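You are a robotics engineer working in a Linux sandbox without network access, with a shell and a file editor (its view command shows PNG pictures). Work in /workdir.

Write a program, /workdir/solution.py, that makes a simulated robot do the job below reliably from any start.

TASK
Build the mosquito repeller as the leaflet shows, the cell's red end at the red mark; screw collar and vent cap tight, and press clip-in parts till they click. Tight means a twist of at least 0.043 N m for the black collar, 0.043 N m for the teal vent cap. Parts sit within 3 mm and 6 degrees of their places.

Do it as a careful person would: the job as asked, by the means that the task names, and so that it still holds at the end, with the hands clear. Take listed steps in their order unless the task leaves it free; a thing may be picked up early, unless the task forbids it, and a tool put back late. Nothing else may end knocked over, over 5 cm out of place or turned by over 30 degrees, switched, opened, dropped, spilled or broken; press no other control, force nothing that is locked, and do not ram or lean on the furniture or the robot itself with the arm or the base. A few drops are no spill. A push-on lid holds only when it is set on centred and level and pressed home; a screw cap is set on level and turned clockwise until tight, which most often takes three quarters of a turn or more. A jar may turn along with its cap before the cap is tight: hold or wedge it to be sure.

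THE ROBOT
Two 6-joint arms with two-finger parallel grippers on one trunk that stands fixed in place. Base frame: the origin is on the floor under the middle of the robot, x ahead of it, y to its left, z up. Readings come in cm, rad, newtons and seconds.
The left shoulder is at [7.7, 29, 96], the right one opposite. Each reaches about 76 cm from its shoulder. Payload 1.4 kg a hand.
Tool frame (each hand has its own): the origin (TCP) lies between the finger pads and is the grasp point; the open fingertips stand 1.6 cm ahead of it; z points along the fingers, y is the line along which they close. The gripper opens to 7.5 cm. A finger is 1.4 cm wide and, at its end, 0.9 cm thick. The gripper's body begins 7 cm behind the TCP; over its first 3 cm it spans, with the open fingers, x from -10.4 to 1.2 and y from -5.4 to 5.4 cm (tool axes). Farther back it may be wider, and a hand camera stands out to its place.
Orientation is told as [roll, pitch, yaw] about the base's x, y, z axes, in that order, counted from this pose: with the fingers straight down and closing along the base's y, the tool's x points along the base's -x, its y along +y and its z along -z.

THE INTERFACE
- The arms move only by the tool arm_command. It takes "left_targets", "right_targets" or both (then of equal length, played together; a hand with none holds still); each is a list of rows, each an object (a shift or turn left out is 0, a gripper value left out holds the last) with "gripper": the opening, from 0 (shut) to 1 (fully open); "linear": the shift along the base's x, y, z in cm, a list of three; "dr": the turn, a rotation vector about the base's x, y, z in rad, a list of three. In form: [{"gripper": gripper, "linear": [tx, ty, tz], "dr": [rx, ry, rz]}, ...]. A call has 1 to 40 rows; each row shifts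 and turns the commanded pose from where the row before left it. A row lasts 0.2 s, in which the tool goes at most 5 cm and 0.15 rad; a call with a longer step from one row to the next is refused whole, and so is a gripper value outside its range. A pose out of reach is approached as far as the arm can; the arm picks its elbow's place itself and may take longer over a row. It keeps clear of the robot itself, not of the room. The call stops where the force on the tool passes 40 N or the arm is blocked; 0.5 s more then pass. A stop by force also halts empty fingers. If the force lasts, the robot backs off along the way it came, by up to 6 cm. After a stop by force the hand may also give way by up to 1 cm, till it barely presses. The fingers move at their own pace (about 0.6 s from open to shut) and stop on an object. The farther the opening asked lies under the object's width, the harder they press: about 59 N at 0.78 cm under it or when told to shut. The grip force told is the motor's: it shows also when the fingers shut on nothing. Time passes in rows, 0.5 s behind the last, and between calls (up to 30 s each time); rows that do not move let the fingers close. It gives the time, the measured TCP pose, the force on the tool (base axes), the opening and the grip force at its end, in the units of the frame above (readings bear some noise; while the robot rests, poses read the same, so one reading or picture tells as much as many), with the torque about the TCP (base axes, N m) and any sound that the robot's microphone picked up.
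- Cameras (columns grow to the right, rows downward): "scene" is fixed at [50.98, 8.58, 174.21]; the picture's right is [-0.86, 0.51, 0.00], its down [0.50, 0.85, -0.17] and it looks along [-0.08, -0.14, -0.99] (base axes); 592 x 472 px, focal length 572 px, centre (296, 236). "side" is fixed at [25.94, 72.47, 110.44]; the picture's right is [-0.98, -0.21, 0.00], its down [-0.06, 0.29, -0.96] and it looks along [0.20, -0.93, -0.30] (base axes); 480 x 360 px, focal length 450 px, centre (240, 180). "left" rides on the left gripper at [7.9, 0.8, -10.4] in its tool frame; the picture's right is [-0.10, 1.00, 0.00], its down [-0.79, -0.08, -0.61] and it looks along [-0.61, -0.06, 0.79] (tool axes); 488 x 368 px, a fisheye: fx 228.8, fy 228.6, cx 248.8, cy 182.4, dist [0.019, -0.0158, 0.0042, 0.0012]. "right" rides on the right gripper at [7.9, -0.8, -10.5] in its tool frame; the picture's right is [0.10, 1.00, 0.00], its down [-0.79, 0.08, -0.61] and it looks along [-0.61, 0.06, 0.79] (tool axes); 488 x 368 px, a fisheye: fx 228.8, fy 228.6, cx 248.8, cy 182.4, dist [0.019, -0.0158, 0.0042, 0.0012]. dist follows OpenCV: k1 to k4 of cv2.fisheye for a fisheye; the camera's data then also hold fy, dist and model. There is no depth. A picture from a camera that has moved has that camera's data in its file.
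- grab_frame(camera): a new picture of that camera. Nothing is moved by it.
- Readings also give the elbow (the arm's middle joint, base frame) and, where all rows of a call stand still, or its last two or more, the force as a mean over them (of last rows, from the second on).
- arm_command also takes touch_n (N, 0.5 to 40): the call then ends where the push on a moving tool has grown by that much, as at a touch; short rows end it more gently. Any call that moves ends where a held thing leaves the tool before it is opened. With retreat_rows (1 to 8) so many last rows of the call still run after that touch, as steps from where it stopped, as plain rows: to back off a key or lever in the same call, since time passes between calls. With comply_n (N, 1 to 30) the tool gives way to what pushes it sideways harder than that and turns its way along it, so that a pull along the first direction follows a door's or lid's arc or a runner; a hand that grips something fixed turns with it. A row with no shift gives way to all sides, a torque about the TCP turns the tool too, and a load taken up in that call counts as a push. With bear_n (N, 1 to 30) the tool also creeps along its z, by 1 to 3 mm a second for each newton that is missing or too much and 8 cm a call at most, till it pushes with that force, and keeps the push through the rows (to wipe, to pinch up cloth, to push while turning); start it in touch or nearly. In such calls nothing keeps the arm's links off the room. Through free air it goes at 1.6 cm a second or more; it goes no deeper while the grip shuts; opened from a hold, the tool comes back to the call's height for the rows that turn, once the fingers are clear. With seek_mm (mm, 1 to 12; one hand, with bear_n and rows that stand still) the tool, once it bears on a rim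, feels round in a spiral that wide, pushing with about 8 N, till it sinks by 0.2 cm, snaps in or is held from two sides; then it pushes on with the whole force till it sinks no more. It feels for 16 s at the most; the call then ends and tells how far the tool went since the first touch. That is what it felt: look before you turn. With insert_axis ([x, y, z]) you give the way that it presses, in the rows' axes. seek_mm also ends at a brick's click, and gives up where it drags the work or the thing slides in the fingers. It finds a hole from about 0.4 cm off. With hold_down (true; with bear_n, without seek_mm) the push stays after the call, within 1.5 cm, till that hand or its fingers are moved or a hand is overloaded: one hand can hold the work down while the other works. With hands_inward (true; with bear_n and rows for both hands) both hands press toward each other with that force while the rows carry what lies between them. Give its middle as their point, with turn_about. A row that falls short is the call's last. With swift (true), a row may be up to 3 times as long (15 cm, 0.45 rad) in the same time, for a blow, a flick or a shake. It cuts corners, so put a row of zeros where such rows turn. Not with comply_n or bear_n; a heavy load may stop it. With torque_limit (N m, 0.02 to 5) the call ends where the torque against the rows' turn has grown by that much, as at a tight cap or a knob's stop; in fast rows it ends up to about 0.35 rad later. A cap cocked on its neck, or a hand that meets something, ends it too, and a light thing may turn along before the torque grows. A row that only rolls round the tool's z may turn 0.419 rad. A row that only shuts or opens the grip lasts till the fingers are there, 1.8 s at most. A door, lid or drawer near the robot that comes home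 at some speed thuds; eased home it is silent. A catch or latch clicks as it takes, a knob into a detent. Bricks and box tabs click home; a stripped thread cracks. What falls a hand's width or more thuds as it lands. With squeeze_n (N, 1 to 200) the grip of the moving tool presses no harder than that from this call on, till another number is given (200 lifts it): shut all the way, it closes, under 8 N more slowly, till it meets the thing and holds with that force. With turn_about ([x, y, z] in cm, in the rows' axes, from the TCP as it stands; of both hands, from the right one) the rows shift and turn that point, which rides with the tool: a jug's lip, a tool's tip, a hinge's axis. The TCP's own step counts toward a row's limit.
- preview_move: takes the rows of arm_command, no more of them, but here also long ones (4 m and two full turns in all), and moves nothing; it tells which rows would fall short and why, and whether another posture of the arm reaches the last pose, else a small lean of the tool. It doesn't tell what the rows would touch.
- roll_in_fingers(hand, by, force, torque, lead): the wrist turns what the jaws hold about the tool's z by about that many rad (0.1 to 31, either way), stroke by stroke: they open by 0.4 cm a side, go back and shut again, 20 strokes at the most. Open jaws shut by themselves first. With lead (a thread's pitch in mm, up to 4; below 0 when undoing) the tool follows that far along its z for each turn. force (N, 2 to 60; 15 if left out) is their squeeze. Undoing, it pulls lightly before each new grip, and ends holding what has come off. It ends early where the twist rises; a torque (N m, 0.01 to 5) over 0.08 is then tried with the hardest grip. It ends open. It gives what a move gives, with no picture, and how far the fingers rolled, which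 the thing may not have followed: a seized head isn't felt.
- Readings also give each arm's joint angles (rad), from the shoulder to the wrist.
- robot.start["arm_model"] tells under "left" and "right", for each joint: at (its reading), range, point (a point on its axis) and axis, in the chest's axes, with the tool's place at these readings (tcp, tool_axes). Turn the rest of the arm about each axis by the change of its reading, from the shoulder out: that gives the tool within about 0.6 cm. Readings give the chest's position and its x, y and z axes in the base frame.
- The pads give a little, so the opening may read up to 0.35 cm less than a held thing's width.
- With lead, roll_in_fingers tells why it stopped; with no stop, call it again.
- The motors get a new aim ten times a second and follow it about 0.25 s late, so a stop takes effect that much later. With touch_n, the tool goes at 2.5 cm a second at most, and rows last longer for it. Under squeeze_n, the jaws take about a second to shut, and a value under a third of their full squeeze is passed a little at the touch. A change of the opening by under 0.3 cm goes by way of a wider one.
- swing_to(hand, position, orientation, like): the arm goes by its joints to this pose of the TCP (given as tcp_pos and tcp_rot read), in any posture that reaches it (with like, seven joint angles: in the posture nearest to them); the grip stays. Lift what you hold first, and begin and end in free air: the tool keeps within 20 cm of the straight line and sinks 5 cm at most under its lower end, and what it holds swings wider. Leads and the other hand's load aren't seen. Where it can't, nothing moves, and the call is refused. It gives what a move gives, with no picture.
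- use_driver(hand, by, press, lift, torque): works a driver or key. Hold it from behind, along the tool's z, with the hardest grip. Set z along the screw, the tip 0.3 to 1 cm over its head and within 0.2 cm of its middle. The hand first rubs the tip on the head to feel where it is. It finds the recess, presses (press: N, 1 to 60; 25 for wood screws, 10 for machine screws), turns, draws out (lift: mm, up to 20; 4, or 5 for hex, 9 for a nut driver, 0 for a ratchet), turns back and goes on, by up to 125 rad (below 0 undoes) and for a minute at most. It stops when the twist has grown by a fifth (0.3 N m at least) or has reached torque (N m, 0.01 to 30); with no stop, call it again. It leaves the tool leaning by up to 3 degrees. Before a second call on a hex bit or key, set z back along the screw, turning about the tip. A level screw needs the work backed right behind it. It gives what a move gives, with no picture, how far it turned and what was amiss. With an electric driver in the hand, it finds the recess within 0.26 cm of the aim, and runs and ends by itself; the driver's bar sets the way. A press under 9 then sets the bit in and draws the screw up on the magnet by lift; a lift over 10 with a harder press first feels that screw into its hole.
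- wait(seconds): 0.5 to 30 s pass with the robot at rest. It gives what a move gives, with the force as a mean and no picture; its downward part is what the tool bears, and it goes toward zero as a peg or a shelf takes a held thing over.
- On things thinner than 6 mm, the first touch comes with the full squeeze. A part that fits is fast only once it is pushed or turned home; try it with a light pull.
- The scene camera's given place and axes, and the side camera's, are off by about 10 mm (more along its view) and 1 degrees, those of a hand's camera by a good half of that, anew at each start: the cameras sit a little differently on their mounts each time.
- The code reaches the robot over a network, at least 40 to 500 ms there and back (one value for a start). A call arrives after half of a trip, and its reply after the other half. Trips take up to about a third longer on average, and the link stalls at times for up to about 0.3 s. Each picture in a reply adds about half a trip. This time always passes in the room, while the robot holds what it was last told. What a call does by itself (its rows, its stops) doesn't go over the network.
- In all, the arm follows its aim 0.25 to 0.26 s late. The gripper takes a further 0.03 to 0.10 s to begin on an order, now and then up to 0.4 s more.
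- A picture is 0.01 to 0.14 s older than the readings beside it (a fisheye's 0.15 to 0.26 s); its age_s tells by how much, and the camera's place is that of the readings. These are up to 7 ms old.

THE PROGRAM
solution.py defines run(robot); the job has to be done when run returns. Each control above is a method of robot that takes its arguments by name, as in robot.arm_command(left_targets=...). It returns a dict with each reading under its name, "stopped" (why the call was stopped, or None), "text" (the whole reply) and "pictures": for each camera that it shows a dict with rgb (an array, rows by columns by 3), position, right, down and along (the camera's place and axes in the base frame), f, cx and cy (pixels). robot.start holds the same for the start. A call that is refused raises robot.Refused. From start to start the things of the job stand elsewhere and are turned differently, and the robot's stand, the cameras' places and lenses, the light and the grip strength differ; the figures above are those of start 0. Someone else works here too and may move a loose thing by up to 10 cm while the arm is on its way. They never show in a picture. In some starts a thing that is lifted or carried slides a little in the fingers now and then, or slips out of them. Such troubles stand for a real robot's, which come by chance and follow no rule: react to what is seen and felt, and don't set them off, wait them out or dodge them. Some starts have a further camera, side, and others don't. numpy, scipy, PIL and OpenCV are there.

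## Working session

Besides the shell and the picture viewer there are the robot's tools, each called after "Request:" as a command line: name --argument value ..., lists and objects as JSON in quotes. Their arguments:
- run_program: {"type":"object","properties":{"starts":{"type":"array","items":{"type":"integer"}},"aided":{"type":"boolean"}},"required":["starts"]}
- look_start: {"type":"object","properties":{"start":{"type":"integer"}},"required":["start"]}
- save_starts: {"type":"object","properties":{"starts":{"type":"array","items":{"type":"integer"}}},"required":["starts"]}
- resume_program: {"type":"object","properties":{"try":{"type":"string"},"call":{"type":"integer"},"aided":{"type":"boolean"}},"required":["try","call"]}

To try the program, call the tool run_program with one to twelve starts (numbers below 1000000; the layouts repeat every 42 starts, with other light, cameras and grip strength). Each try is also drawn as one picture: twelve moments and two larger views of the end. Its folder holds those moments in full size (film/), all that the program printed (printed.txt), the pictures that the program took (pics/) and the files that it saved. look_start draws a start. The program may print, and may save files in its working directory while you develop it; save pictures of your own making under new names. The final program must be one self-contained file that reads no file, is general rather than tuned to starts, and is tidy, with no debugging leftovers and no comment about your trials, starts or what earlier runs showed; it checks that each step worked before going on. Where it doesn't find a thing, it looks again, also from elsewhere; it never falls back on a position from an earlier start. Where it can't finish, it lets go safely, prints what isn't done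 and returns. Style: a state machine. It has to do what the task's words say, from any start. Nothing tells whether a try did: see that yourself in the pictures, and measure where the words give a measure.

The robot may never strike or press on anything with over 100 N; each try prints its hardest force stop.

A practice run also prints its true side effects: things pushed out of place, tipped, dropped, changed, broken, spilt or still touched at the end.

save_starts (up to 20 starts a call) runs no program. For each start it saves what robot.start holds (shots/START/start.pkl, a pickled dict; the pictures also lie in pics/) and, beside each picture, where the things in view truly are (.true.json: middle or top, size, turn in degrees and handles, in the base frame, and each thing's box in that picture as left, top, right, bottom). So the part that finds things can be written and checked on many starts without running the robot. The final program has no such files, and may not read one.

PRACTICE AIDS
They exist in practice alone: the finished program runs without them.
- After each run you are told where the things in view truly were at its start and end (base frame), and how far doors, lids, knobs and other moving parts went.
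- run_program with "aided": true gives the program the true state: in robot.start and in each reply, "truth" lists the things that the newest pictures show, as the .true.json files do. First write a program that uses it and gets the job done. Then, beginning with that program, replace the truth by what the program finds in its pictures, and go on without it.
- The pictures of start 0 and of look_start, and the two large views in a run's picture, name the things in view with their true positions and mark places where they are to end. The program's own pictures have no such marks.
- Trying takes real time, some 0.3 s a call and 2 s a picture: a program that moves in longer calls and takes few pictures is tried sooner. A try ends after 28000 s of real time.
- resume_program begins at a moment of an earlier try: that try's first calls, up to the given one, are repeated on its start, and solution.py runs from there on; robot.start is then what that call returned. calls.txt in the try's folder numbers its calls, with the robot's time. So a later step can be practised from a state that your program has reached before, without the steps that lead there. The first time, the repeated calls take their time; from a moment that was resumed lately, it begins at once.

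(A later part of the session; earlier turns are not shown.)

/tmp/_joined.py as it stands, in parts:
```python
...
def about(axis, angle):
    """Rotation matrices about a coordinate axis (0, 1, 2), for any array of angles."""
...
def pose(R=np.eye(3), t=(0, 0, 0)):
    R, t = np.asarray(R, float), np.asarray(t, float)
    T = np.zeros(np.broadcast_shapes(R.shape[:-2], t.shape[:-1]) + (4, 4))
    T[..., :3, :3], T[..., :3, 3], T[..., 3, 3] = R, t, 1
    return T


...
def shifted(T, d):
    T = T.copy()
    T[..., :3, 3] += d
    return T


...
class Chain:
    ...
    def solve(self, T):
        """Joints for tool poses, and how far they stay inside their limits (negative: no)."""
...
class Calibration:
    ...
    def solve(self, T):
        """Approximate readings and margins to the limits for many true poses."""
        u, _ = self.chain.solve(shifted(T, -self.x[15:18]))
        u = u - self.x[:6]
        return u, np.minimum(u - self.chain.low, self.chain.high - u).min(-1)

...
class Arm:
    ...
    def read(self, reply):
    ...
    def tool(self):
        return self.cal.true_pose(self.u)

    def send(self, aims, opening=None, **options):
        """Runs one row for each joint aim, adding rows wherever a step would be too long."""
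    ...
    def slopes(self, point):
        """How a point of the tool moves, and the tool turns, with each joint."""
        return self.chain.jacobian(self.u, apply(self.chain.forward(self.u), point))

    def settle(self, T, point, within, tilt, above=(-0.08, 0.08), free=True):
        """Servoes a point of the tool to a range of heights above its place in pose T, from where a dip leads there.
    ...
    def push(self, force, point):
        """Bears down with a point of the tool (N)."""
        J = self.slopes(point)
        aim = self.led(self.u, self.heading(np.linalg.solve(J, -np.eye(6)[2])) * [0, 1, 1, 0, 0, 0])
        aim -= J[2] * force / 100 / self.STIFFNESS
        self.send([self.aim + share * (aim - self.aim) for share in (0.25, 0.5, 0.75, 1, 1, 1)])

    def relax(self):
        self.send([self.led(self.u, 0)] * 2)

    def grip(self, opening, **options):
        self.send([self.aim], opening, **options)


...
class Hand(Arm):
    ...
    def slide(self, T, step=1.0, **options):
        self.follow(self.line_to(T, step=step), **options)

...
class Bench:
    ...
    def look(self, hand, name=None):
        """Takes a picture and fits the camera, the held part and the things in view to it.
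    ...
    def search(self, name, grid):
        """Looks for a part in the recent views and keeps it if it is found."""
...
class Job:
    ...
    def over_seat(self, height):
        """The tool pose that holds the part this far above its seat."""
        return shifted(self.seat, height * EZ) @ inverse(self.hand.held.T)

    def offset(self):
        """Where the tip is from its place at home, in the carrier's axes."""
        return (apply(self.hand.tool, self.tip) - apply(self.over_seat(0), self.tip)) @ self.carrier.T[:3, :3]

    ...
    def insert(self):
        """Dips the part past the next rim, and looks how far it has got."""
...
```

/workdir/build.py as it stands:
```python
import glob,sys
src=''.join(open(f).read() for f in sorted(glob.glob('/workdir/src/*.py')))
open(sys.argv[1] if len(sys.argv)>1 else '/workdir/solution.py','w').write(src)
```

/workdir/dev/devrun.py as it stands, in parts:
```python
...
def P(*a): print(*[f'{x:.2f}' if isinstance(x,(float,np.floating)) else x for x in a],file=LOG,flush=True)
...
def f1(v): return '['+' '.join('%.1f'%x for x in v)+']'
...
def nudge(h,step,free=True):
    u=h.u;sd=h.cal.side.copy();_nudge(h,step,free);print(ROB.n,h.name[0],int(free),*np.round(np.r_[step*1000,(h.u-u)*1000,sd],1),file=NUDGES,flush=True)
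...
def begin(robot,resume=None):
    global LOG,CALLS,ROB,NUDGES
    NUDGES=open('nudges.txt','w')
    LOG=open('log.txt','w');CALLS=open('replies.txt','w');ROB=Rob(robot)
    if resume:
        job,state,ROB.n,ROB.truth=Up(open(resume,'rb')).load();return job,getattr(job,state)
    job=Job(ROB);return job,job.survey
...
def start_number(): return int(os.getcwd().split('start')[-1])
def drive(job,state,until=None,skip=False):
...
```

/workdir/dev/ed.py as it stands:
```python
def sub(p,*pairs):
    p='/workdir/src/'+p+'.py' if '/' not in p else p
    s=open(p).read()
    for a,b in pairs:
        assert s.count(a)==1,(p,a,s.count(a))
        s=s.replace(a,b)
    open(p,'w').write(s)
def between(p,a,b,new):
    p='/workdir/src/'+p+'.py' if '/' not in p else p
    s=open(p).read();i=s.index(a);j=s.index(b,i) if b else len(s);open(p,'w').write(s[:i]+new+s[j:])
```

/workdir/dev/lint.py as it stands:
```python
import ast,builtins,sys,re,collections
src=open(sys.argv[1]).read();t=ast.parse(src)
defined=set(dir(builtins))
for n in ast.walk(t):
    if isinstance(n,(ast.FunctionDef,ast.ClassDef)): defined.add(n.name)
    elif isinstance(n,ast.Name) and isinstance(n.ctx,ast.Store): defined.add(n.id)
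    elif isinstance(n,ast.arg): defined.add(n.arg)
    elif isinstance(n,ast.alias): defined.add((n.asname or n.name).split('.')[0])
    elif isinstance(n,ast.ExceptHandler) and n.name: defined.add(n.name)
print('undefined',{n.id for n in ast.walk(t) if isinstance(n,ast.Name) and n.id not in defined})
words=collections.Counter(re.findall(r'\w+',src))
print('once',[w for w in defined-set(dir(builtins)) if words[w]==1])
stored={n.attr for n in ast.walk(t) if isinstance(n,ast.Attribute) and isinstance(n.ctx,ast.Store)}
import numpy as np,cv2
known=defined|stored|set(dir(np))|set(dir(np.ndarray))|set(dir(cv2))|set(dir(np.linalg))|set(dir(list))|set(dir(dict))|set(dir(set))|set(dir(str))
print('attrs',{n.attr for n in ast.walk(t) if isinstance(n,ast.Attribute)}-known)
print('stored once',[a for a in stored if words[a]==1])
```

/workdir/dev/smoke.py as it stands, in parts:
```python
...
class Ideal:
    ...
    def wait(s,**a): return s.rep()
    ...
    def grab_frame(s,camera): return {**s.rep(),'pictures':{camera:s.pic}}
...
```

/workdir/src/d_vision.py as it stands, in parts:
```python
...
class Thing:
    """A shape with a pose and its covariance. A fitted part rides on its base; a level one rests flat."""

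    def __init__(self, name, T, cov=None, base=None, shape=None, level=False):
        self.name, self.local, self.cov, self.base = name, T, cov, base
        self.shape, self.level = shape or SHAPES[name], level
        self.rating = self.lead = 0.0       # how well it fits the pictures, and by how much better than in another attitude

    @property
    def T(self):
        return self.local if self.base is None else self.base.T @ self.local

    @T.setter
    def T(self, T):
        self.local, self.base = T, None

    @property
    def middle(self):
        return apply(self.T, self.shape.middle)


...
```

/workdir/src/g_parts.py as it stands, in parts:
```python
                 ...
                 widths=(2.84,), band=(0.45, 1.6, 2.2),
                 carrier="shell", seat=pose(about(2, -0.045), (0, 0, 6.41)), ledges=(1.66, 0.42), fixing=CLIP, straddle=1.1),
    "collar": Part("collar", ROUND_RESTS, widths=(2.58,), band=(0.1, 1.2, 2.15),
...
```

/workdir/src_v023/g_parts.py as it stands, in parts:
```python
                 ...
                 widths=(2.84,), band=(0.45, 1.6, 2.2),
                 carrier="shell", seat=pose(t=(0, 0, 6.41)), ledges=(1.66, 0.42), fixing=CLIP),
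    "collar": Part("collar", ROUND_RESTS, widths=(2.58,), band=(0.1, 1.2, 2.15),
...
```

View /workdir/v/a.png

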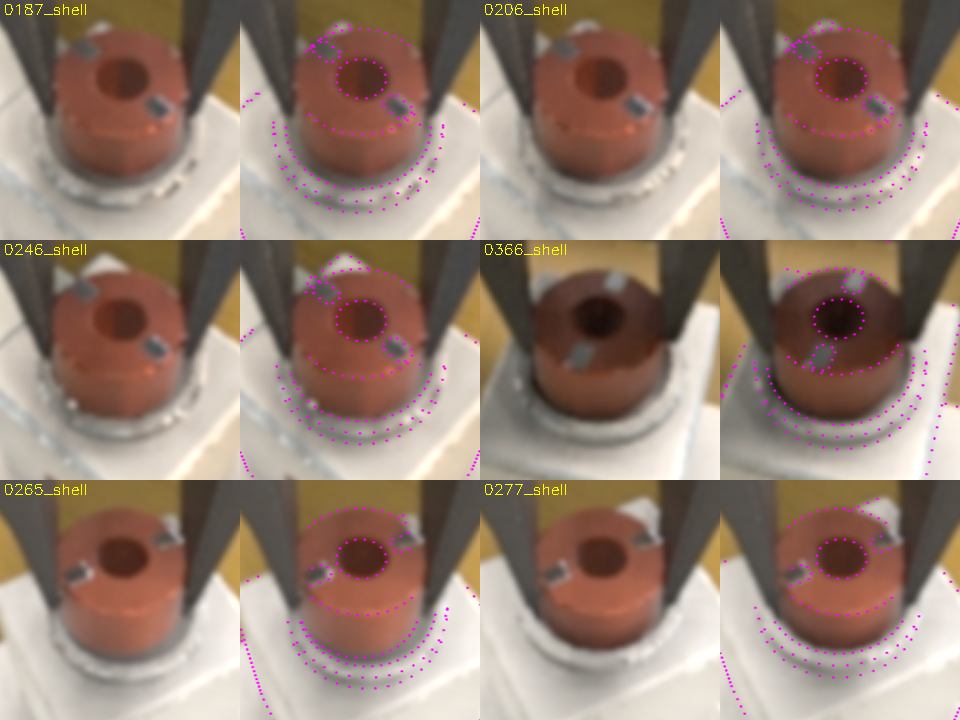

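```bash
cd /workdir && cat dev/rp.py; grep -n "heard" runs/026_start145/replies.txt runs/026_start135/replies.txt | sed 's/|.*heard/ heard/' | cut -c1-120; python3 dev/rp.py 026_start145 left 320-395
```

```text
"""rp.py RUN hand a-b c-d : compact replies"""
import re,sys
run,h=sys.argv[1:3];rs=[range(int(a),int(b)+1) for a,b in (x.split('-') for x in sys.argv[3:])]
for l in open(f'/workdir/runs/{run}/replies.txt'):
    p=l.strip().split(' | ');n=int(p[0])
    if any(n in r for r in rs):
        print(n,p[1][:5],p[2][:70] if p[1] not in('swing_to','wait','grab_frame') and p[2]!='{}' else '',*[x.replace(h+'_','').strip()[:130] for x in p[3:] if x.startswith(h+'_') and not re.search('rot|grasp',x) or not re.match('left|right|clock|stopped: None',x)])
runs/026_start145/replies.txt:136:136  heard: snap
runs/026_start145/replies.txt:334:334  heard: pop
runs/026_start135/replies.txt:150:150  heard: snap
runs/026_start135/replies.txt:274:274  heard: snap, pop
runs/026_start135/replies.txt:310:310  heard: pop, snap
runs/026_start135/replies.txt:320:320  heard: snap
runs/026_start135/replies.txt:361:361  heard: pop
320 arm_c  tcp_pos: [31.56, -10.54, 79.5] ft_force: [1.3, -2.0, 0.8] ft_torque: [0.05, 0.01, -0.01] gripper_width: 7.25
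321 arm_c  tcp_pos: [31.57, -10.51, 79.48] ft_force: [0.5, -0.4, 0.8] ft_torque: [0.03, 0.01, -0.02] gripper_width: 7.25
322 arm_c  tcp_pos: [31.53, -10.53, 79.47] ft_force: [0.6, -1.9, -0.5] ft_torque: [0.02, 0.04, -0.01] gripper_width: 7.25
323 arm_c  tcp_pos: [31.55, -10.47, 79.42] ft_force: [-0.4, 0.8, 0.4] ft_torque: [0.01, -0.01, -0.04] gripper_width: 7.25
324 arm_c  tcp_pos: [31.49, -10.42, 79.33] ft_force: [3.0, -3.8, 0.7] ft_torque: [0.06, 0.04, 0.02] gripper_width: 7.25
325 arm_c {'squeeze_n': 40} tcp_pos: [31.45, -10.38, 79.31] ft_force: [-0.2, 2.3, -0.1] mean force: [0.56, -0.06, 0.22] ft_torque: [-0.03, 0.0, 0.0] gripper_width: 4.84
326 arm_c  tcp_pos: [31.3, -10.11, 81.17] ft_force: [-1.4, 2.4, -1.8] ft_torque: [-0.05, 0.0, -0.02] gripper_width: 4.84
327 arm_c  tcp_pos: [35.72, 16.16, 88.6] ft_force: [4.0, -2.4, -0.6] ft_torque: [0.04, -0.03, 0.0] gripper_width: 4.84
328 wait  tcp_pos: [35.7, 16.14, 88.6] ft_force: [2.8, -1.8, -0.5] mean force: [2.94, -1.68, 0.07] ft_torque: [0.03, 0.01, 0.05] gripper_width: 4.84
329 grab_  taken
330 arm_c  tcp_pos: [35.76, 16.5, 87.48] ft_force: [0.1, -0.9, 1.2] ft_torque: [0.02, 0.02, 0.04] gripper_width: 4.84
331 wait  tcp_pos: [35.76, 16.5, 87.48] ft_force: [0.3, -0.5, 0.4] mean force: [-0.42, -0.09, 0.29] ft_torque: [0.04, 0.03, 0.02] gripper_width: 4.84
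332 grab_  taken
333 arm_c  tcp_pos: [35.97, 16.37, 87.48] ft_force: [2.0, -1.1, -0.3] ft_torque: [-0.01, 0.01, -0.02] gripper_width: 4.84
334 arm_c  tcp_pos: [35.81, 16.37, 86.77] ft_force: [0.5, 1.4, 5.0] ft_torque: [-0.06, -0.05, -0.01] gripper_width: 4.84 heard: pop
335 arm_c  tcp_pos: [35.83, 16.4, 86.82] ft_force: [0.4, -0.1, 0.7] ft_torque: [-0.01, -0.09, 0.01] gripper_width: 4.84
336 wait  tcp_pos: [35.83, 16.4, 86.82] ft_force: [1.2, 0.2, 0.6] mean force: [1.13, -0.23, 0.69] ft_torque: [-0.02, -0.05, -0.02] gripper_width: 4.84
337 grab_  taken
338 arm_c {'squeeze_n': np.float64(4.46609027621828)} tcp_pos: [35.84, 16.4, 86.82] ft_force: [0.8, 0.2, 0.6] mean force: [0.86, -0.36, 0.32] ft_torque: [0.02, 0.02, -0.02] gripper_width: 4.86
339 arm_c {'torque_limit': 0.0645} tcp_pos: [35.88, 16.03, 87.04] ft_force: [4.6, -2.5, 2.4] ft_torque: [-0.02, 0.03, 0.05] gripper_width: 4.86
340 arm_c {'torque_limit': 0.0645} tcp_pos: [35.79, 15.97, 87.28] ft_force: [2.5, -1.7, 1.6] ft_torque: [-0.05, 0.11, 0.06] gripper_width: 4.86
341 arm_c  tcp_pos: [35.79, 15.96, 87.27] ft_force: [2.4, -0.9, 1.2] ft_torque: [-0.02, 0.03, -0.03] gripper_width: 4.86
342 arm_c  tcp_pos: [35.78, 15.96, 87.27] ft_force: [1.3, -1.8, 0.6] mean force: [1.23, -1.02, 0.07] ft_torque: [0.04, -0.06, -0.04] gripper_width: 5.77
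343 arm_c  tcp_pos: [35.49, 16.46, 86.91] ft_force: [1.6, -0.3, -0.4] ft_torque: [0.04, 0.04, -0.05] gripper_width: 5.77
344 arm_c  tcp_pos: [35.77, 16.53, 87.24] ft_force: [0.1, -0.5, -0.3] ft_torque: [0.01, -0.03, 0.0] gripper_width: 5.77
345 arm_c  tcp_pos: [35.82, 16.53, 87.17] ft_force: [-0.8, 0.9, 1.4] ft_torque: [0.02, -0.02, 0.02] gripper_width: 5.77
346 arm_c  tcp_pos: [35.78, 16.52, 87.06] ft_force: [0.2, -0.1, -0.7] ft_torque: [-0.01, -0.06, 0.01] gripper_width: 5.77
347 arm_c {'squeeze_n': np.float64(4.46609027621828)} tcp_pos: [35.7, 16.57, 87.06] ft_force: [-1.2, 0.2, -0.6] mean force: [-0.69, 0.14, -0.15] ft_torque: [-0.03, -0.02, 0.03] gripper_width: 4.92
348 arm_c {'torque_limit': 0.0645} tcp_pos: [35.58, 16.61, 86.75] ft_force: [-5.6, 1.1, 0.2] ft_torque: [-0.05, 0.05, 0.06] gripper_width: 4.91
349 arm_c {'torque_limit': 0.0645} tcp_pos: [35.85, 16.22, 86.95] ft_force: [6.0, -2.0, 0.5] ft_torque: [0.02, 0.09, 0.06] gripper_width: 4.9
350 arm_c {'torque_limit': 0.0645} tcp_pos: [35.84, 16.05, 87.21] ft_force: [1.8, -2.5, 1.3] ft_torque: [-0.01, 0.07, 0.07] gripper_width: 4.9
351 arm_c  tcp_pos: [35.82, 16.01, 87.23] ft_force: [4.0, -2.8, 0.7] ft_torque: [0.05, 0.1, 0.0] gripper_width: 4.9
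352 arm_c  tcp_pos: [35.83, 16.06, 87.22] ft_force: [2.0, -1.6, 0.0] mean force: [2.26, -1.53, 0.33] ft_torque: [0.02, 0.01, 0.0] gripper_width: 5.81
353 arm_c  tcp_pos: [35.65, 16.5, 86.65] ft_force: [3.4, -0.2, -0.8] ft_torque: [0.04, 0.01, -0.08] gripper_width: 5.81
354 arm_c  tcp_pos: [35.7, 16.65, 86.62] ft_force: [1.9, -0.7, 0.3] ft_torque: [0.09, 0.03, 0.02] gripper_width: 5.81
355 arm_c  tcp_pos: [35.68, 16.55, 86.62] ft_force: [-1.0, -1.0, -1.8] ft_torque: [0.02, -0.02, -0.03] gripper_width: 5.81
356 arm_c {'squeeze_n': np.float64(4.46609027621828)} tcp_pos: [35.65, 16.5, 86.64] ft_force: [0.9, 0.0, 0.1] mean force: [0.34, -0.14, -0.23] ft_torque: [-0.01, -0.01, 0.0] gripper_width: 4.99
357 arm_c {'torque_limit': 0.0645} tcp_pos: [35.6, 16.65, 86.46] ft_force: [-2.6, 1.5, 0.4] ft_torque: [0.02, 0.02, 0.07] gripper_width: 4.99
358 arm_c {'torque_limit': 0.0645} tcp_pos: [35.9, 16.19, 86.62] ft_force: [4.8, -2.7, 0.7] ft_torque: [0.06, -0.04, 0.06] gripper_width: 4.99
359 arm_c {'torque_limit': 0.0645} tcp_pos: [35.82, 15.78, 86.93] ft_force: [3.3, -4.3, 0.3] ft_torque: [0.01, 0.03, 0.52] gripper_width: 4.74
360 arm_c  tcp_pos: [35.72, 15.71, 86.9] ft_force: [-0.3, 1.5, 0.1] ft_torque: [0.03, 0.01, 0.01] gripper_width: 4.74
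361 arm_c  tcp_pos: [35.73, 15.72, 86.9] ft_force: [-1.3, 2.4, -0.4] mean force: [-1.39, 1.43, -0.9] ft_torque: [-0.05, -0.06, 0.02] gripper_width: 5.74
362 arm_c  tcp_pos: [35.75, 16.32, 86.49] ft_force: [3.4, -2.4, -1.0] ft_torque: [0.03, 0.04, -0.07] gripper_width: 5.74
363 arm_c  tcp_pos: [35.77, 16.23, 86.73] ft_force: [-0.8, -1.0, -0.2] ft_torque: [0.02, -0.06, 0.01] gripper_width: 5.74
364 arm_c  tcp_pos: [35.88, 16.49, 86.72] ft_force: [1.1, -0.2, -0.4] ft_torque: [-0.04, 0.01, -0.06] gripper_width: 5.74
365 arm_c  tcp_pos: [35.95, 16.56, 86.65] ft_force: [-0.2, 0.9, -0.1] ft_torque: [0.05, 0.0, -0.02] gripper_width: 5.74
366 arm_c {'squeeze_n': np.float64(4.46609027621828)} tcp_pos: [35.94, 16.56, 86.65] ft_force: [-0.7, 1.8, 0.1] mean force: [-0.67, 0.16, -0.15] ft_torque: [0.01, -0.01, 0.01] gripper_width: 4.96
367 arm_c {'torque_limit': 0.0645} tcp_pos: [35.93, 16.41, 86.71] ft_force: [-0.3, -0.4, -0.3] ft_torque: [-0.05, -0.02, -0.12] gripper_width: 4.93 stopped in row 3 (left hand): the torque grew by the amount asked; the commanded pose is now the measured one
368 swing  tcp_pos: [35.93, 16.34, 86.7] ft_force: [-0.1, -0.9, -1.2] ft_torque: [0.05, 0.04, 0.06] gripper_width: 4.99
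369 arm_c  tcp_pos: [35.92, 16.38, 86.7] ft_force: [-2.8, 0.8, -1.1] ft_torque: [0.03, -0.09, -0.04] gripper_width: 4.99
370 arm_c  tcp_pos: [35.95, 16.34, 86.71] ft_force: [0.2, 0.0, -0.2] mean force: [-1.36, 0.79, -0.93] ft_torque: [0.02, 0.02, -0.08] gripper_width: 5.77
371 arm_c {'squeeze_n': np.float64(4.46609027621828)} tcp_pos: [35.93, 16.36, 86.71] ft_force: [-1.2, 0.7, 0.8] mean force: [-1.42, 0.89, -0.04] ft_torque: [0.01, -0.02, -0.05] gripper_width: 4.98
372 arm_c {'torque_limit': 0.0645} tcp_pos: [35.97, 16.32, 86.71] ft_force: [0.2, 0.6, -0.8] ft_torque: [0.03, 0.05, -0.1] gripper_width: 4.95 stopped in row 3 (left hand): the torque grew by the amount asked; the commanded pose is now the measured one
373 swing  tcp_pos: [35.95, 16.26, 86.73] ft_force: [0.6, 0.2, 0.3] ft_torque: [0.0, -0.03, 0.02] gripper_width: 4.95
374 arm_c  tcp_pos: [35.93, 16.26, 86.73] ft_force: [-3.4, 1.3, -0.4] ft_torque: [-0.01, -0.08, 0.0] gripper_width: 4.95
375 arm_c  tcp_pos: [35.94, 16.21, 86.74] ft_force: [0.3, -0.1, -0.6] mean force: [-1.53, 0.5, -0.34] ft_torque: [-0.06, 0.02, -0.03] gripper_width: 7.25
376 arm_c  tcp_pos: [35.92, 16.29, 90.26] ft_force: [0.2, -0.5, -1.4] ft_torque: [0.01, -0.05, 0.0] gripper_width: 7.25
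377 arm_c  tcp_pos: [35.96, 16.08, 90.13] ft_force: [3.7, -2.0, -0.2] ft_torque: [0.03, -0.01, 0.05] gripper_width: 1.82
378 wait  tcp_pos: [35.96, 16.11, 90.13] ft_force: [2.5, -1.5, 0.7] mean force: [3.09, -2.05, -0.13] ft_torque: [0.04, -0.02, 0.06] gripper_width: 1.52
379 grab_  taken
380 arm_c  tcp_pos: [36.0, 15.85, 89.75] ft_force: [0.7, -0.1, -1.3] ft_torque: [-0.05, -0.02, 0.02] gripper_width: 1.52
381 arm_c  tcp_pos: [35.98, 15.81, 89.7] ft_force: [-1.5, 1.2, -0.7] ft_torque: [-0.03, 0.02, -0.05] gripper_width: 1.52
382 arm_c  tcp_pos: [35.75, 15.97, 88.63] ft_force: [-3.1, 1.9, 1.3] ft_torque: [-0.05, -0.01, -0.01] gripper_width: 1.52
383 arm_c  tcp_pos: [35.68, 15.91, 88.4] ft_force: [-0.2, 0.6, 8.9] mean force: [-0.15, 0.15, 9.65] ft_torque: [-0.03, 0.01, 0.02] gripper_width: 1.52
384 arm_c  tcp_pos: [35.7, 15.88, 88.31] ft_force: [0.2, 0.3, 17.1] mean force: [0.91, -1.56, 17.9] ft_torque: [-0.01, 0.02, 0.0] gripper_width: 1.52
385 arm_c  tcp_pos: [35.63, 15.81, 88.18] ft_force: [-1.0, 1.1, 23.2] mean force: [-0.64, -0.09, 22.68] ft_torque: [-0.03, -0.07, 0.02] gripper_width: 1.52
386 arm_c  tcp_pos: [35.37, 15.85, 87.66] ft_force: [0.9, -0.3, 28.5] mean force: [0.26, -0.22, 28.59] ft_torque: [-0.04, -0.09, 0.0] gripper_width: 1.52
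387 arm_c  tcp_pos: [35.76, 15.87, 88.49] ft_force: [-2.4, 2.1, 5.8] ft_torque: [-0.05, -0.08, -0.02] gripper_width: 1.53
388 arm_c  tcp_pos: [35.84, 15.9, 90.47] ft_force: [0.1, 1.0, -1.3] ft_torque: [-0.03, -0.04, -0.01] gripper_width: 1.53
389 arm_c  tcp_pos: [35.75, 15.44, 92.65] ft_force: [-1.0, 0.6, -1.3] ft_torque: [-0.01, -0.03, -0.08] gripper_width: 1.53
390 wait  tcp_pos: [35.76, 15.44, 92.65] ft_force: [-1.3, 1.1, -3.1] mean force: [-1.47, -0.02, -2.04] ft_torque: [0.0, -0.01, -0.02] gripper_width: 1.53
391 grab_  taken
392 arm_c  tcp_pos: [34.87, 15.77, 92.62] ft_force: [1.8, -0.5, 0.1] ft_torque: [0.02, 0.05, -0.07] gripper_width: 1.53
393 wait  tcp_pos: [34.87, 15.76, 92.62] ft_force: [1.6, -1.2, -0.4] mean force: [1.15, -0.46, 0.19] ft_torque: [-0.02, 0.03, -0.04] gripper_width: 1.53
394 grab_  taken
395 arm_c  tcp_pos: [28.75, 43.96, 96.57] ft_force: [-3.0, -1.7, -1.5] ft_torque: [0.02, -0.04, -0.01] gripper_width: 1.53
```

```bash
cd /workdir && cat > dev/t42.py <<'EOF'
import glob,re,sys
for run in sorted(glob.glob('/workdir/runs/0[12]*')):
    try: log=open(run+'/log.txt').read();rep=open(run+'/replies.txt').read().splitlines()
    except Exception: continue
    if 'pop' not in log: continue
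    marks=[(int(m[2]),m[1],m[3]) for m in re.finditer(r'^([A-Z_]+) #(\d+) ?(\w*)',log,re.M)]
    out=[]
    for l in rep:
        if 'heard:' in l:
            n=int(l.split(' | ')[0]);snd=re.search('heard: ([a-z, ]+)',l)[1].strip()
            part=[p for k,s,p in marks if k<n and s=='PICK'][-1];st=[s for k,s,p in marks if k<n][-1]
            f=[np for np in re.findall(r'ft_force: (\[.*?\])',l)];f=max(f,key=lambda x:sum(v*v for v in eval(x)))
            out.append(f'{n}:{part}/{st.lower()}:{snd}'+(f.replace(' ','') if 'pop' in snd else ''))
    k=next(i for i,o in enumerate(out) if 'pop' in o);print(run[14:],*out[max(0,k-1):])
EOF
python3 dev/t42.py
```

```text
021_start20 746:ring/insert:snap 880:cap/put_aside:pop, pop[1.7,-2.8,6.2]
023_start36 200:cover/insert:snap 203:cover/insert:pop[-0.2,0.0,0.9] 216:cover/pick:snap 217:cover/pick:pop[-0.9,0.4,-2.7] 249:cover/insert:snap 349:lens/press:snap 399:button/press:snap 512:holder/insert:snap 775:shell/insert:snap 843:ring/insert:snap, pop[3.3,-1.0,9.6] 1081:ring/insert:pop[-0.8,-0.1,0.0] 1084:ring/insert:snap 1150:ring/insert:snap, pop[-3.4,2.4,4.9] 1181:ring/put_aside:pop[-3.5,9.5,-0.4] 1200:ring/put_aside:pop[5.4,1.5,1.2]
023_start9 1231:ring/insert:snap 1232:ring/insert:pop[-3.4,1.4,0.7] 1386:ring/press:snap 1420:cap/insert:pop[-5.0,-0.1,4.5]
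026_start135 150:shell/pick:snap 274:ring/pick:snap, pop[-6.3,1.1,2.7] 310:ring/caught:pop, snap[-7.0,1.0,2.6] 320:ring/press_home:snap 361:cap/pick:pop[-4.1,1.0,3.2]
026_start145 136:shell/press:snap 334:cap/pick:pop[0.5,1.4,5.0]
```

```bash
cd /workdir && ls runs/026_start145/ck* | tail -8 | tr '\n' ' '; cat > solution.py <<'EOF'
import sys
sys.path.insert(0,'/workdir/dev')
import devrun as D
from devrun import *
D.QUIET=True
def run(robot):
    job,state=begin(robot,'/workdir/runs/026_start145/ck0373.pkl');h=job.hand;b=job.bench;R=D.ROB
    def tell(tag):
        r=R.wait(seconds=.5);h.read(r);R.grab_frame(camera='scene');t=R.truth
        P(tag,f1(h.tool[:3,3]*10),'F',f1(r['left_mean force'] if 'left_mean force' in r else r['left_ft_force']),'shell',t['shell']['centre'],t['shell']['tilt'],'foot',t['foot']['centre'],t['foot']['yaw'],b.sounds)
    h.relax();h.grip(0,squeeze_n=40);tell('grip')
    n=len(b.sounds)
    for lift in (.12,.25,.4,.6,1.0):
        h.nudge(np.linalg.solve(h.slopes(EZ*0),np.r_[0,0,lift,0,0,0]),False);tell('lift %.2f'%lift)
        h.push(8,0*EZ);tell('push')
        if 'snap' not in b.sounds[n:]: h.push(14,0*EZ);tell('push14')
        h.relax()
        if 'snap' in b.sounds[n:]: break
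    tell('rest')
    def force(F):
        J=h.slopes(0*EZ);aim=h.led(u0,0)+J[:3].T@np.array(F)/100/h.STIFFNESS
        h.send([h.aim+s*(aim-h.aim) for s in (.25,.5,.75,1,1,1)])
    u0=h.u.copy();n=len(b.sounds)
    for f in (3,5,7,10):
        for d in (EX,-EX,EY,-EY):
            force(f*d);tell('side %s'%(f*d))
            if 'pop' in b.sounds[n:]: return
EOF
```

```text
runs/026_start145/ck0326.pkl runs/026_start145/ck0329.pkl runs/026_start145/ck0333.pkl runs/026_start145/ck0337.pkl runs/026_start145/ck0373.pkl runs/026_start145/ck0376.pkl runs/026_start145/ck0388.pkl runs/026_start145/ck0394.pkl 
```

Request:
resume_program --try "runs/026_start145" --call 373 --aided true

```text
start 145: the program ran to its end; ended at 1037 s after 104 calls; force stops 0; side effects: mh cover is still touched; picture: runs/027_start145/film.png
truly, at the start (base frame, cm): weighted heater foot middle [33.3, 14.6, 76.6], turned -133.0 degrees; green heater cell middle [39.8, -23.5, 77.1], turned -90.0 degrees; amber refill middle [39.1, -11.0, 79.1], turned 135.0 degrees; beige wick middle [41.0, -17.0, 79.4], turned -90.0 degrees; teal cell cover middle [26.7, -32.2, 75.9], turned -96.0 degrees; white wick holder middle [26.3, -2.7, 76.5], turned -90.0 degrees; black collar middle [33.9, -26.5, 77.5], turned -93.0 degrees; white heater shell middle [41.0, -2.7, 80.1], turned -90.0 degrees; brown heating ring middle [20.4, -9.8, 76.4], turned -93.0 degrees; teal vent cap middle [32.2, -8.6, 77.6], turned 92.0 degrees; orange button cap middle [26.3, -10.7, 76.6], turned -90.0 degrees; green lamp lens middle [36.2, -35.1, 75.8], turned 160.0 degrees; grey parts pad middle [33.8, -12.5, 75.7], turned -90.0 degrees; mosquito repeller leaflet middle [56.5, -3.0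, 88.3], turned -90.0 degrees
truly, at the end (base frame, cm): weighted heater foot middle [30.3, 15.7, 76.6], turned -150.0 degrees; green heater cell middle [39.8, -23.5, 77.1], turned -90.0 degrees; amber refill middle [33.4, 17.5, 79.7], turned -150.0 degrees; beige wick middle [41.0, -17.0, 79.4], turned -90.0 degrees; teal cell cover middle [26.7, -32.2, 75.9], turned -96.0 degrees; white wick holder middle [26.3, -2.7, 76.5], turned -90.0 degrees; black collar middle [33.9, -26.5, 77.5], turned -93.0 degrees; white heater shell middle [33.6, 17.4, 81.4], turned 30.0 degrees; brown heating ring middle [20.1, -6.8, 76.4], turned -89.0 degrees; teal vent cap middle [34.0, 17.3, 85.7], turned -160.0 degrees; orange button cap middle [26.3, -10.7, 76.6], turned -90.0 degrees; green lamp lens middle [36.2, -35.1, 75.8], turned 160.0 degrees; mosquito repeller leaflet middle [56.5, -3.0, 88.3], turned -90.0 degrees; grey parts pad middle [33.8, -12.5, 75.7], turned -90.0 degrees
```

```bash
cd /workdir; cut -c1-190 runs/027*/log.txt; tail -3 runs/027*/printed.txt
```

```text
grip [360.0 158.1 863.8] F [1.9 -0.8 0.1] shell [35.5, 17.0, 81.2] 1 foot [32.4, 15.3, 76.6] -151.00 ['pop']
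lift 0.12 [360.0 157.9 864.0] F [-0.0 -0.3 -0.9] shell [35.5, 17.0, 81.3] 1 foot [32.4, 15.3, 76.6] -151.00 ['pop']
push [360.1 157.5 861.5] F [-0.3 -0.5 9.7] shell [35.5, 17.0, 81.1] 1 foot [32.4, 15.3, 76.6] -151.00 ['pop']
push14 [360.1 157.1 860.4] F [0.1 -0.5 17.1] shell [35.5, 17.0, 81.1] 0 foot [32.4, 15.3, 76.6] -151.00 ['pop']
lift 0.25 [360.4 157.3 862.9] F [-0.2 -0.2 -1.2] shell [35.5, 17.0, 81.1] 0 foot [32.4, 15.3, 76.6] -151.00 ['pop']
push [360.1 157.2 860.9] F [-0.3 -0.5 11.0] shell [35.5, 17.0, 81.1] 0 foot [32.4, 15.3, 76.6] -151.00 ['pop']
push14 [360.2 157.0 860.0] F [0.2 -0.9 17.4] shell [35.5, 17.0, 81.1] 0 foot [32.4, 15.3, 76.6] -151.00 ['pop']
lift 0.40 [361.1 156.9 865.9] F [2.4 -1.4 0.2] shell [35.6, 17.0, 81.4] 0 foot [32.4, 15.3, 76.6] -151.00 ['pop']
push [360.8 156.8 861.2] F [-3.1 0.8 8.7] shell [35.5, 17.0, 81.1] 0 foot [32.4, 15.3, 76.6] -151.00 ['pop']
push14 [360.7 156.9 860.1] F [-2.4 0.4 16.7] shell [35.5, 17.0, 81.1] 0 foot [32.4, 15.3, 76.6] -151.00 ['pop']
lift 0.60 [361.2 156.9 865.9] F [-0.1 -0.3 -0.7] shell [35.6, 17.0, 81.4] 0 foot [32.4, 15.3, 76.6] -151.00 ['pop']
push [360.8 156.7 861.2] F [-2.4 0.8 8.4] shell [35.5, 17.0, 81.1] 0 foot [32.4, 15.3, 76.6] -151.00 ['pop']
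push14 [360.5 156.8 860.0] F [-2.0 -0.0 17.4] shell [35.5, 17.0, 81.1] 0 foot [32.4, 15.3, 76.6] -151.00 ['pop']
lift 1.00 [361.5 156.7 869.9] F [1.3 -1.0 -1.4] shell [35.6, 17.0, 81.8] 0 foot [32.4, 15.3, 76.6] -151.00 ['pop']
push [361.4 156.5 861.7] F [1.2 -1.4 7.6] shell [35.6, 17.0, 81.1] 1 foot [32.4, 15.3, 76.6] -151.00 ['pop']
push14 [360.7 156.7 859.9] F [-1.2 -0.5 16.8] shell [35.5, 17.0, 81.1] 0 foot [32.4, 15.3, 76.6] -151.00 ['pop']
rest [360.7 156.9 862.2] F [-1.9 1.0 0.8] shell [35.5, 17.0, 81.1] 0 foot [32.4, 15.3, 76.6] -151.00 ['pop']
side [3. 0. 0.] [362.0 157.3 862.4] F [-5.7 1.7 -1.9] shell [35.6, 17.0, 81.1] 0 foot [32.4, 15.3, 76.6] -151.00 ['pop']
side [-3. -0. -0.] [358.6 156.0 862.8] F [2.1 -0.3 -0.4] shell [35.5, 17.0, 81.1] 0 foot [32.4, 15.3, 76.6] -151.00 ['pop']
side [0. 3. 0.] [359.5 157.9 862.9] F [-2.0 -0.9 -0.9] shell [35.5, 17.0, 81.1] 0 foot [32.4, 15.3, 76.6] -151.00 ['pop']
side [-0. -3. -0.] [360.7 155.0 862.4] F [-1.8 2.1 -0.9] shell [35.6, 17.0, 81.1] 0 foot [32.4, 15.3, 76.6] -151.00 ['pop']
side [5. 0. 0.] [362.4 157.1 862.3] F [-5.2 0.8 -0.8] shell [35.6, 17.0, 81.1] 0 foot [32.4, 15.3, 76.6] -151.00 ['pop']
side [-5. -0. -0.] [358.1 155.8 862.7] F [1.4 0.2 -0.3] shell [35.5, 17.0, 81.1] 0 foot [32.4, 15.3, 76.6] -151.00 ['pop']
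side [0. 5. 0.] [359.1 158.4 862.8] F [0.7 -3.2 0.4] shell [35.5, 17.1, 81.1] 0 foot [32.4, 15.3, 76.6] -151.00 ['pop']
side [-0. -5. -0.] [361.2 154.5 862.2] F [-1.7 3.6 0.1] shell [35.6, 17.0, 81.1] 0 foot [32.4, 15.3, 76.6] -151.00 ['pop']
side [7. 0. 0.] [363.2 157.5 862.3] F [-5.2 0.5 0.1] shell [35.6, 17.0, 81.1] 0 foot [32.4, 15.3, 76.6] -151.00 ['pop']
side [-7. -0. -0.] [357.7 155.6 862.9] F [5.9 -1.6 0.2] shell [35.5, 17.0, 81.1] 0 foot [32.4, 15.3, 76.6] -151.00 ['pop']
side [0. 7. 0.] [359.3 159.4 862.7] F [-2.3 -4.1 -0.7] shell [35.6, 17.1, 81.1] 0 foot [32.4, 15.3, 76.6] -151.00 ['pop']
side [-0. -7. -0.] [361.5 154.4 862.7] F [1.1 4.4 0.1] shell [35.6, 17.0, 81.1] 0 foot [32.4, 15.3, 76.6] -151.00 ['pop']
side [10.  0.  0.] [364.8 158.3 862.7] F [-7.8 1.0 1.1] shell [35.7, 17.0, 81.1] 1 foot [32.4, 15.3, 76.6] -151.00 ['pop']
side [-10.  -0.  -0.] [340.6 159.6 866.0] F [3.0 0.9 0.3] shell [33.4, 17.5, 81.4] 5 foot [30.0, 15.8, 76.6] -150.00 ['pop']
side [ 0. 10.  0.] [343.8 166.8 865.9] F [-1.1 -6.1 0.7] shell [33.5, 17.9, 81.4] 5 foot [30.1, 16.1, 76.6] -149.00 ['pop']
side [ -0. -10.  -0.] [346.8 157.0 864.6] F [-3.7 8.1 0.9] shell [33.6, 17.4, 81.4] 5 foot [30.2, 15.8, 76.6] -150.00 ['pop']
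```

```bash
cd /workdir && cat > dev/exp3.py <<'EOF'
import sys
sys.path.insert(0,'/workdir/dev')
import devrun as D
from devrun import *
D.QUIET=True
class X:
    def __init__(s,robot,ck):
        s.job,s.state=begin(robot,'/workdir/runs/'+ck);s.h=s.job.hand;s.b=s.job.bench;s.R=D.ROB;s.b.sounds.clear()
    def tell(s,tag,names=('shell','cap')):
        h=s.h;r=s.R.wait(seconds=.5);h.read(r);s.R.grab_frame(camera='scene');t=s.R.truth
        P(tag,f1(h.tool[:3,3]*10),'F',f1(r[h.name+'_mean force']),'M%.2f'%h.twist,*[f"{n} {t[n]['centre']} t{t[n]['tilt']} y{t[n]['yaw']:.0f}" for n in names],'foot y%.0f'%t['foot']['yaw'],*s.b.sounds)
    def force(s,F,u0):
        h=s.h;J=h.slopes(0*EZ);aim=h.led(u0,0)+J[:3].T@np.array(F)/100/h.STIFFNESS
        h.send([h.aim+k*(aim-h.aim) for k in (.25,.5,.75,1,1,1)])
    def move(s,d): s.h.nudge(np.linalg.solve(s.h.slopes(EZ*0),np.r_[d,0,0,0]),False)
EOF
cat > solution.py <<'EOF'
import sys
sys.path.insert(0,'/workdir/dev')
from exp3 import *
def run(robot):
    x=X(robot,'026_start145/ck0333.pkl');job,h,b=x.job,x.h,x.b
    x.tell('start');P(f1(job.offset()*10))
    h.grip(job.leg.width+.9);x.tell('dropped')
    h.settle(job.over_seat(.37),h.held.middle,within=.08,tilt=.03,above=(-.15,.15));x.tell('centred')
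    h.grip(0,squeeze_n=4.5);x.tell('light grip')
    u0=h.u.copy()
    for f in (2,4,6,8,10):
        for d in (EX,-EX,EY,-EY):
            x.force(f*d,u0)
            if 'pop' in b.sounds or d[1]<0: x.tell('side %s'%(f*d))
            if 'pop' in b.sounds: return
EOF
```

```text
(no output)
```

Request:
resume_program --try "runs/026_start145" --call 333 --aided true

```text
start 145: the program ran to its end; ended at 829 s after 15 calls; force stops 0; side effects: mh cover is still touched; picture: runs/028_start145/film.png
truly, at the start (base frame, cm): weighted heater foot middle [33.3, 14.6, 76.6], turned -133.0 degrees; green heater cell middle [39.8, -23.5, 77.1], turned -90.0 degrees; amber refill middle [39.1, -11.0, 79.1], turned 135.0 degrees; beige wick middle [41.0, -17.0, 79.4], turned -90.0 degrees; teal cell cover middle [26.7, -32.2, 75.9], turned -96.0 degrees; white wick holder middle [26.3, -2.7, 76.5], turned -90.0 degrees; black collar middle [33.9, -26.5, 77.5], turned -93.0 degrees; white heater shell middle [41.0, -2.7, 80.1], turned -90.0 degrees; brown heating ring middle [20.4, -9.8, 76.4], turned -93.0 degrees; teal vent cap middle [32.2, -8.6, 77.6], turned 92.0 degrees; orange button cap middle [26.3, -10.7, 76.6], turned -90.0 degrees; green lamp lens middle [36.2, -35.1, 75.8], turned 160.0 degrees; grey parts pad middle [33.8, -12.5, 75.7], turned -90.0 degrees; mosquito repeller leaflet middle [56.5, -3.0, 88.3], turned -90.0 degrees
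truly, at the end (base frame, cm): weighted heater foot middle [33.3, 14.6, 76.6], turned -133.0 degrees; green heater cell middle [39.8, -23.5, 77.1], turned -90.0 degrees; amber refill middle [35.7, 17.3, 79.7], turned -133.0 degrees; beige wick middle [41.0, -17.0, 79.4], turned -90.0 degrees; teal cell cover middle [26.7, -32.2, 75.9], turned -96.0 degrees; white wick holder middle [26.3, -2.7, 76.5], turned -90.0 degrees; black collar middle [33.9, -26.5, 77.5], turned -93.0 degrees; white heater shell middle [35.7, 17.2, 81.1], turned 47.0 degrees; brown heating ring middle [20.1, -6.8, 76.4], turned -89.0 degrees; teal vent cap middle [35.7, 17.2, 85.9], turned 34.0 degrees; orange button cap middle [26.3, -10.7, 76.6], turned -90.0 degrees; green lamp lens middle [36.2, -35.1, 75.8], turned 160.0 degrees; mosquito repeller leaflet middle [56.5, -3.0, 88.3], turned -90.0 degrees; grey parts pad middle [33.8, -12.5, 75.7], turned -90.0 degrees
```

```bash
cd /workdir; cut -c1-190 runs/028*/log.txt; tail -3 runs/028*/printed.txt
```

```text
start [359.4 157.0 873.7] F [1.5 -0.5 -0.2] M0.01 shell [35.7, 17.2, 81.1] t0 y47 cap [35.8, 17.1, 86.5] t0 y34 foot y-133
[0.1 1.4 10.0]
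   !!  heard: pop
dropped [359.3 156.9 873.8] F [1.7 -0.9 -0.1] M0.03 shell [35.7, 17.2, 81.1] t0 y47 cap [35.7, 17.2, 85.9] t0 y34 foot y-133 pop
centred [359.3 157.8 869.1] F [0.9 -0.2 0.2] M-0.02 shell [35.7, 17.2, 81.1] t0 y47 cap [35.7, 17.2, 85.9] t0 y34 foot y-133 pop
light grip [359.3 157.7 869.0] F [1.8 -0.2 0.9] M0.00 shell [35.7, 17.2, 81.1] t0 y47 cap [35.7, 17.2, 85.9] t0 y34 foot y-133 pop
side [2. 0. 0.] [360.2 158.2 869.4] F [0.3 -0.1 0.5] M0.03 shell [35.7, 17.2, 81.1] t0 y47 cap [35.7, 17.2, 85.9] t0 y34 foot y-133 pop
```

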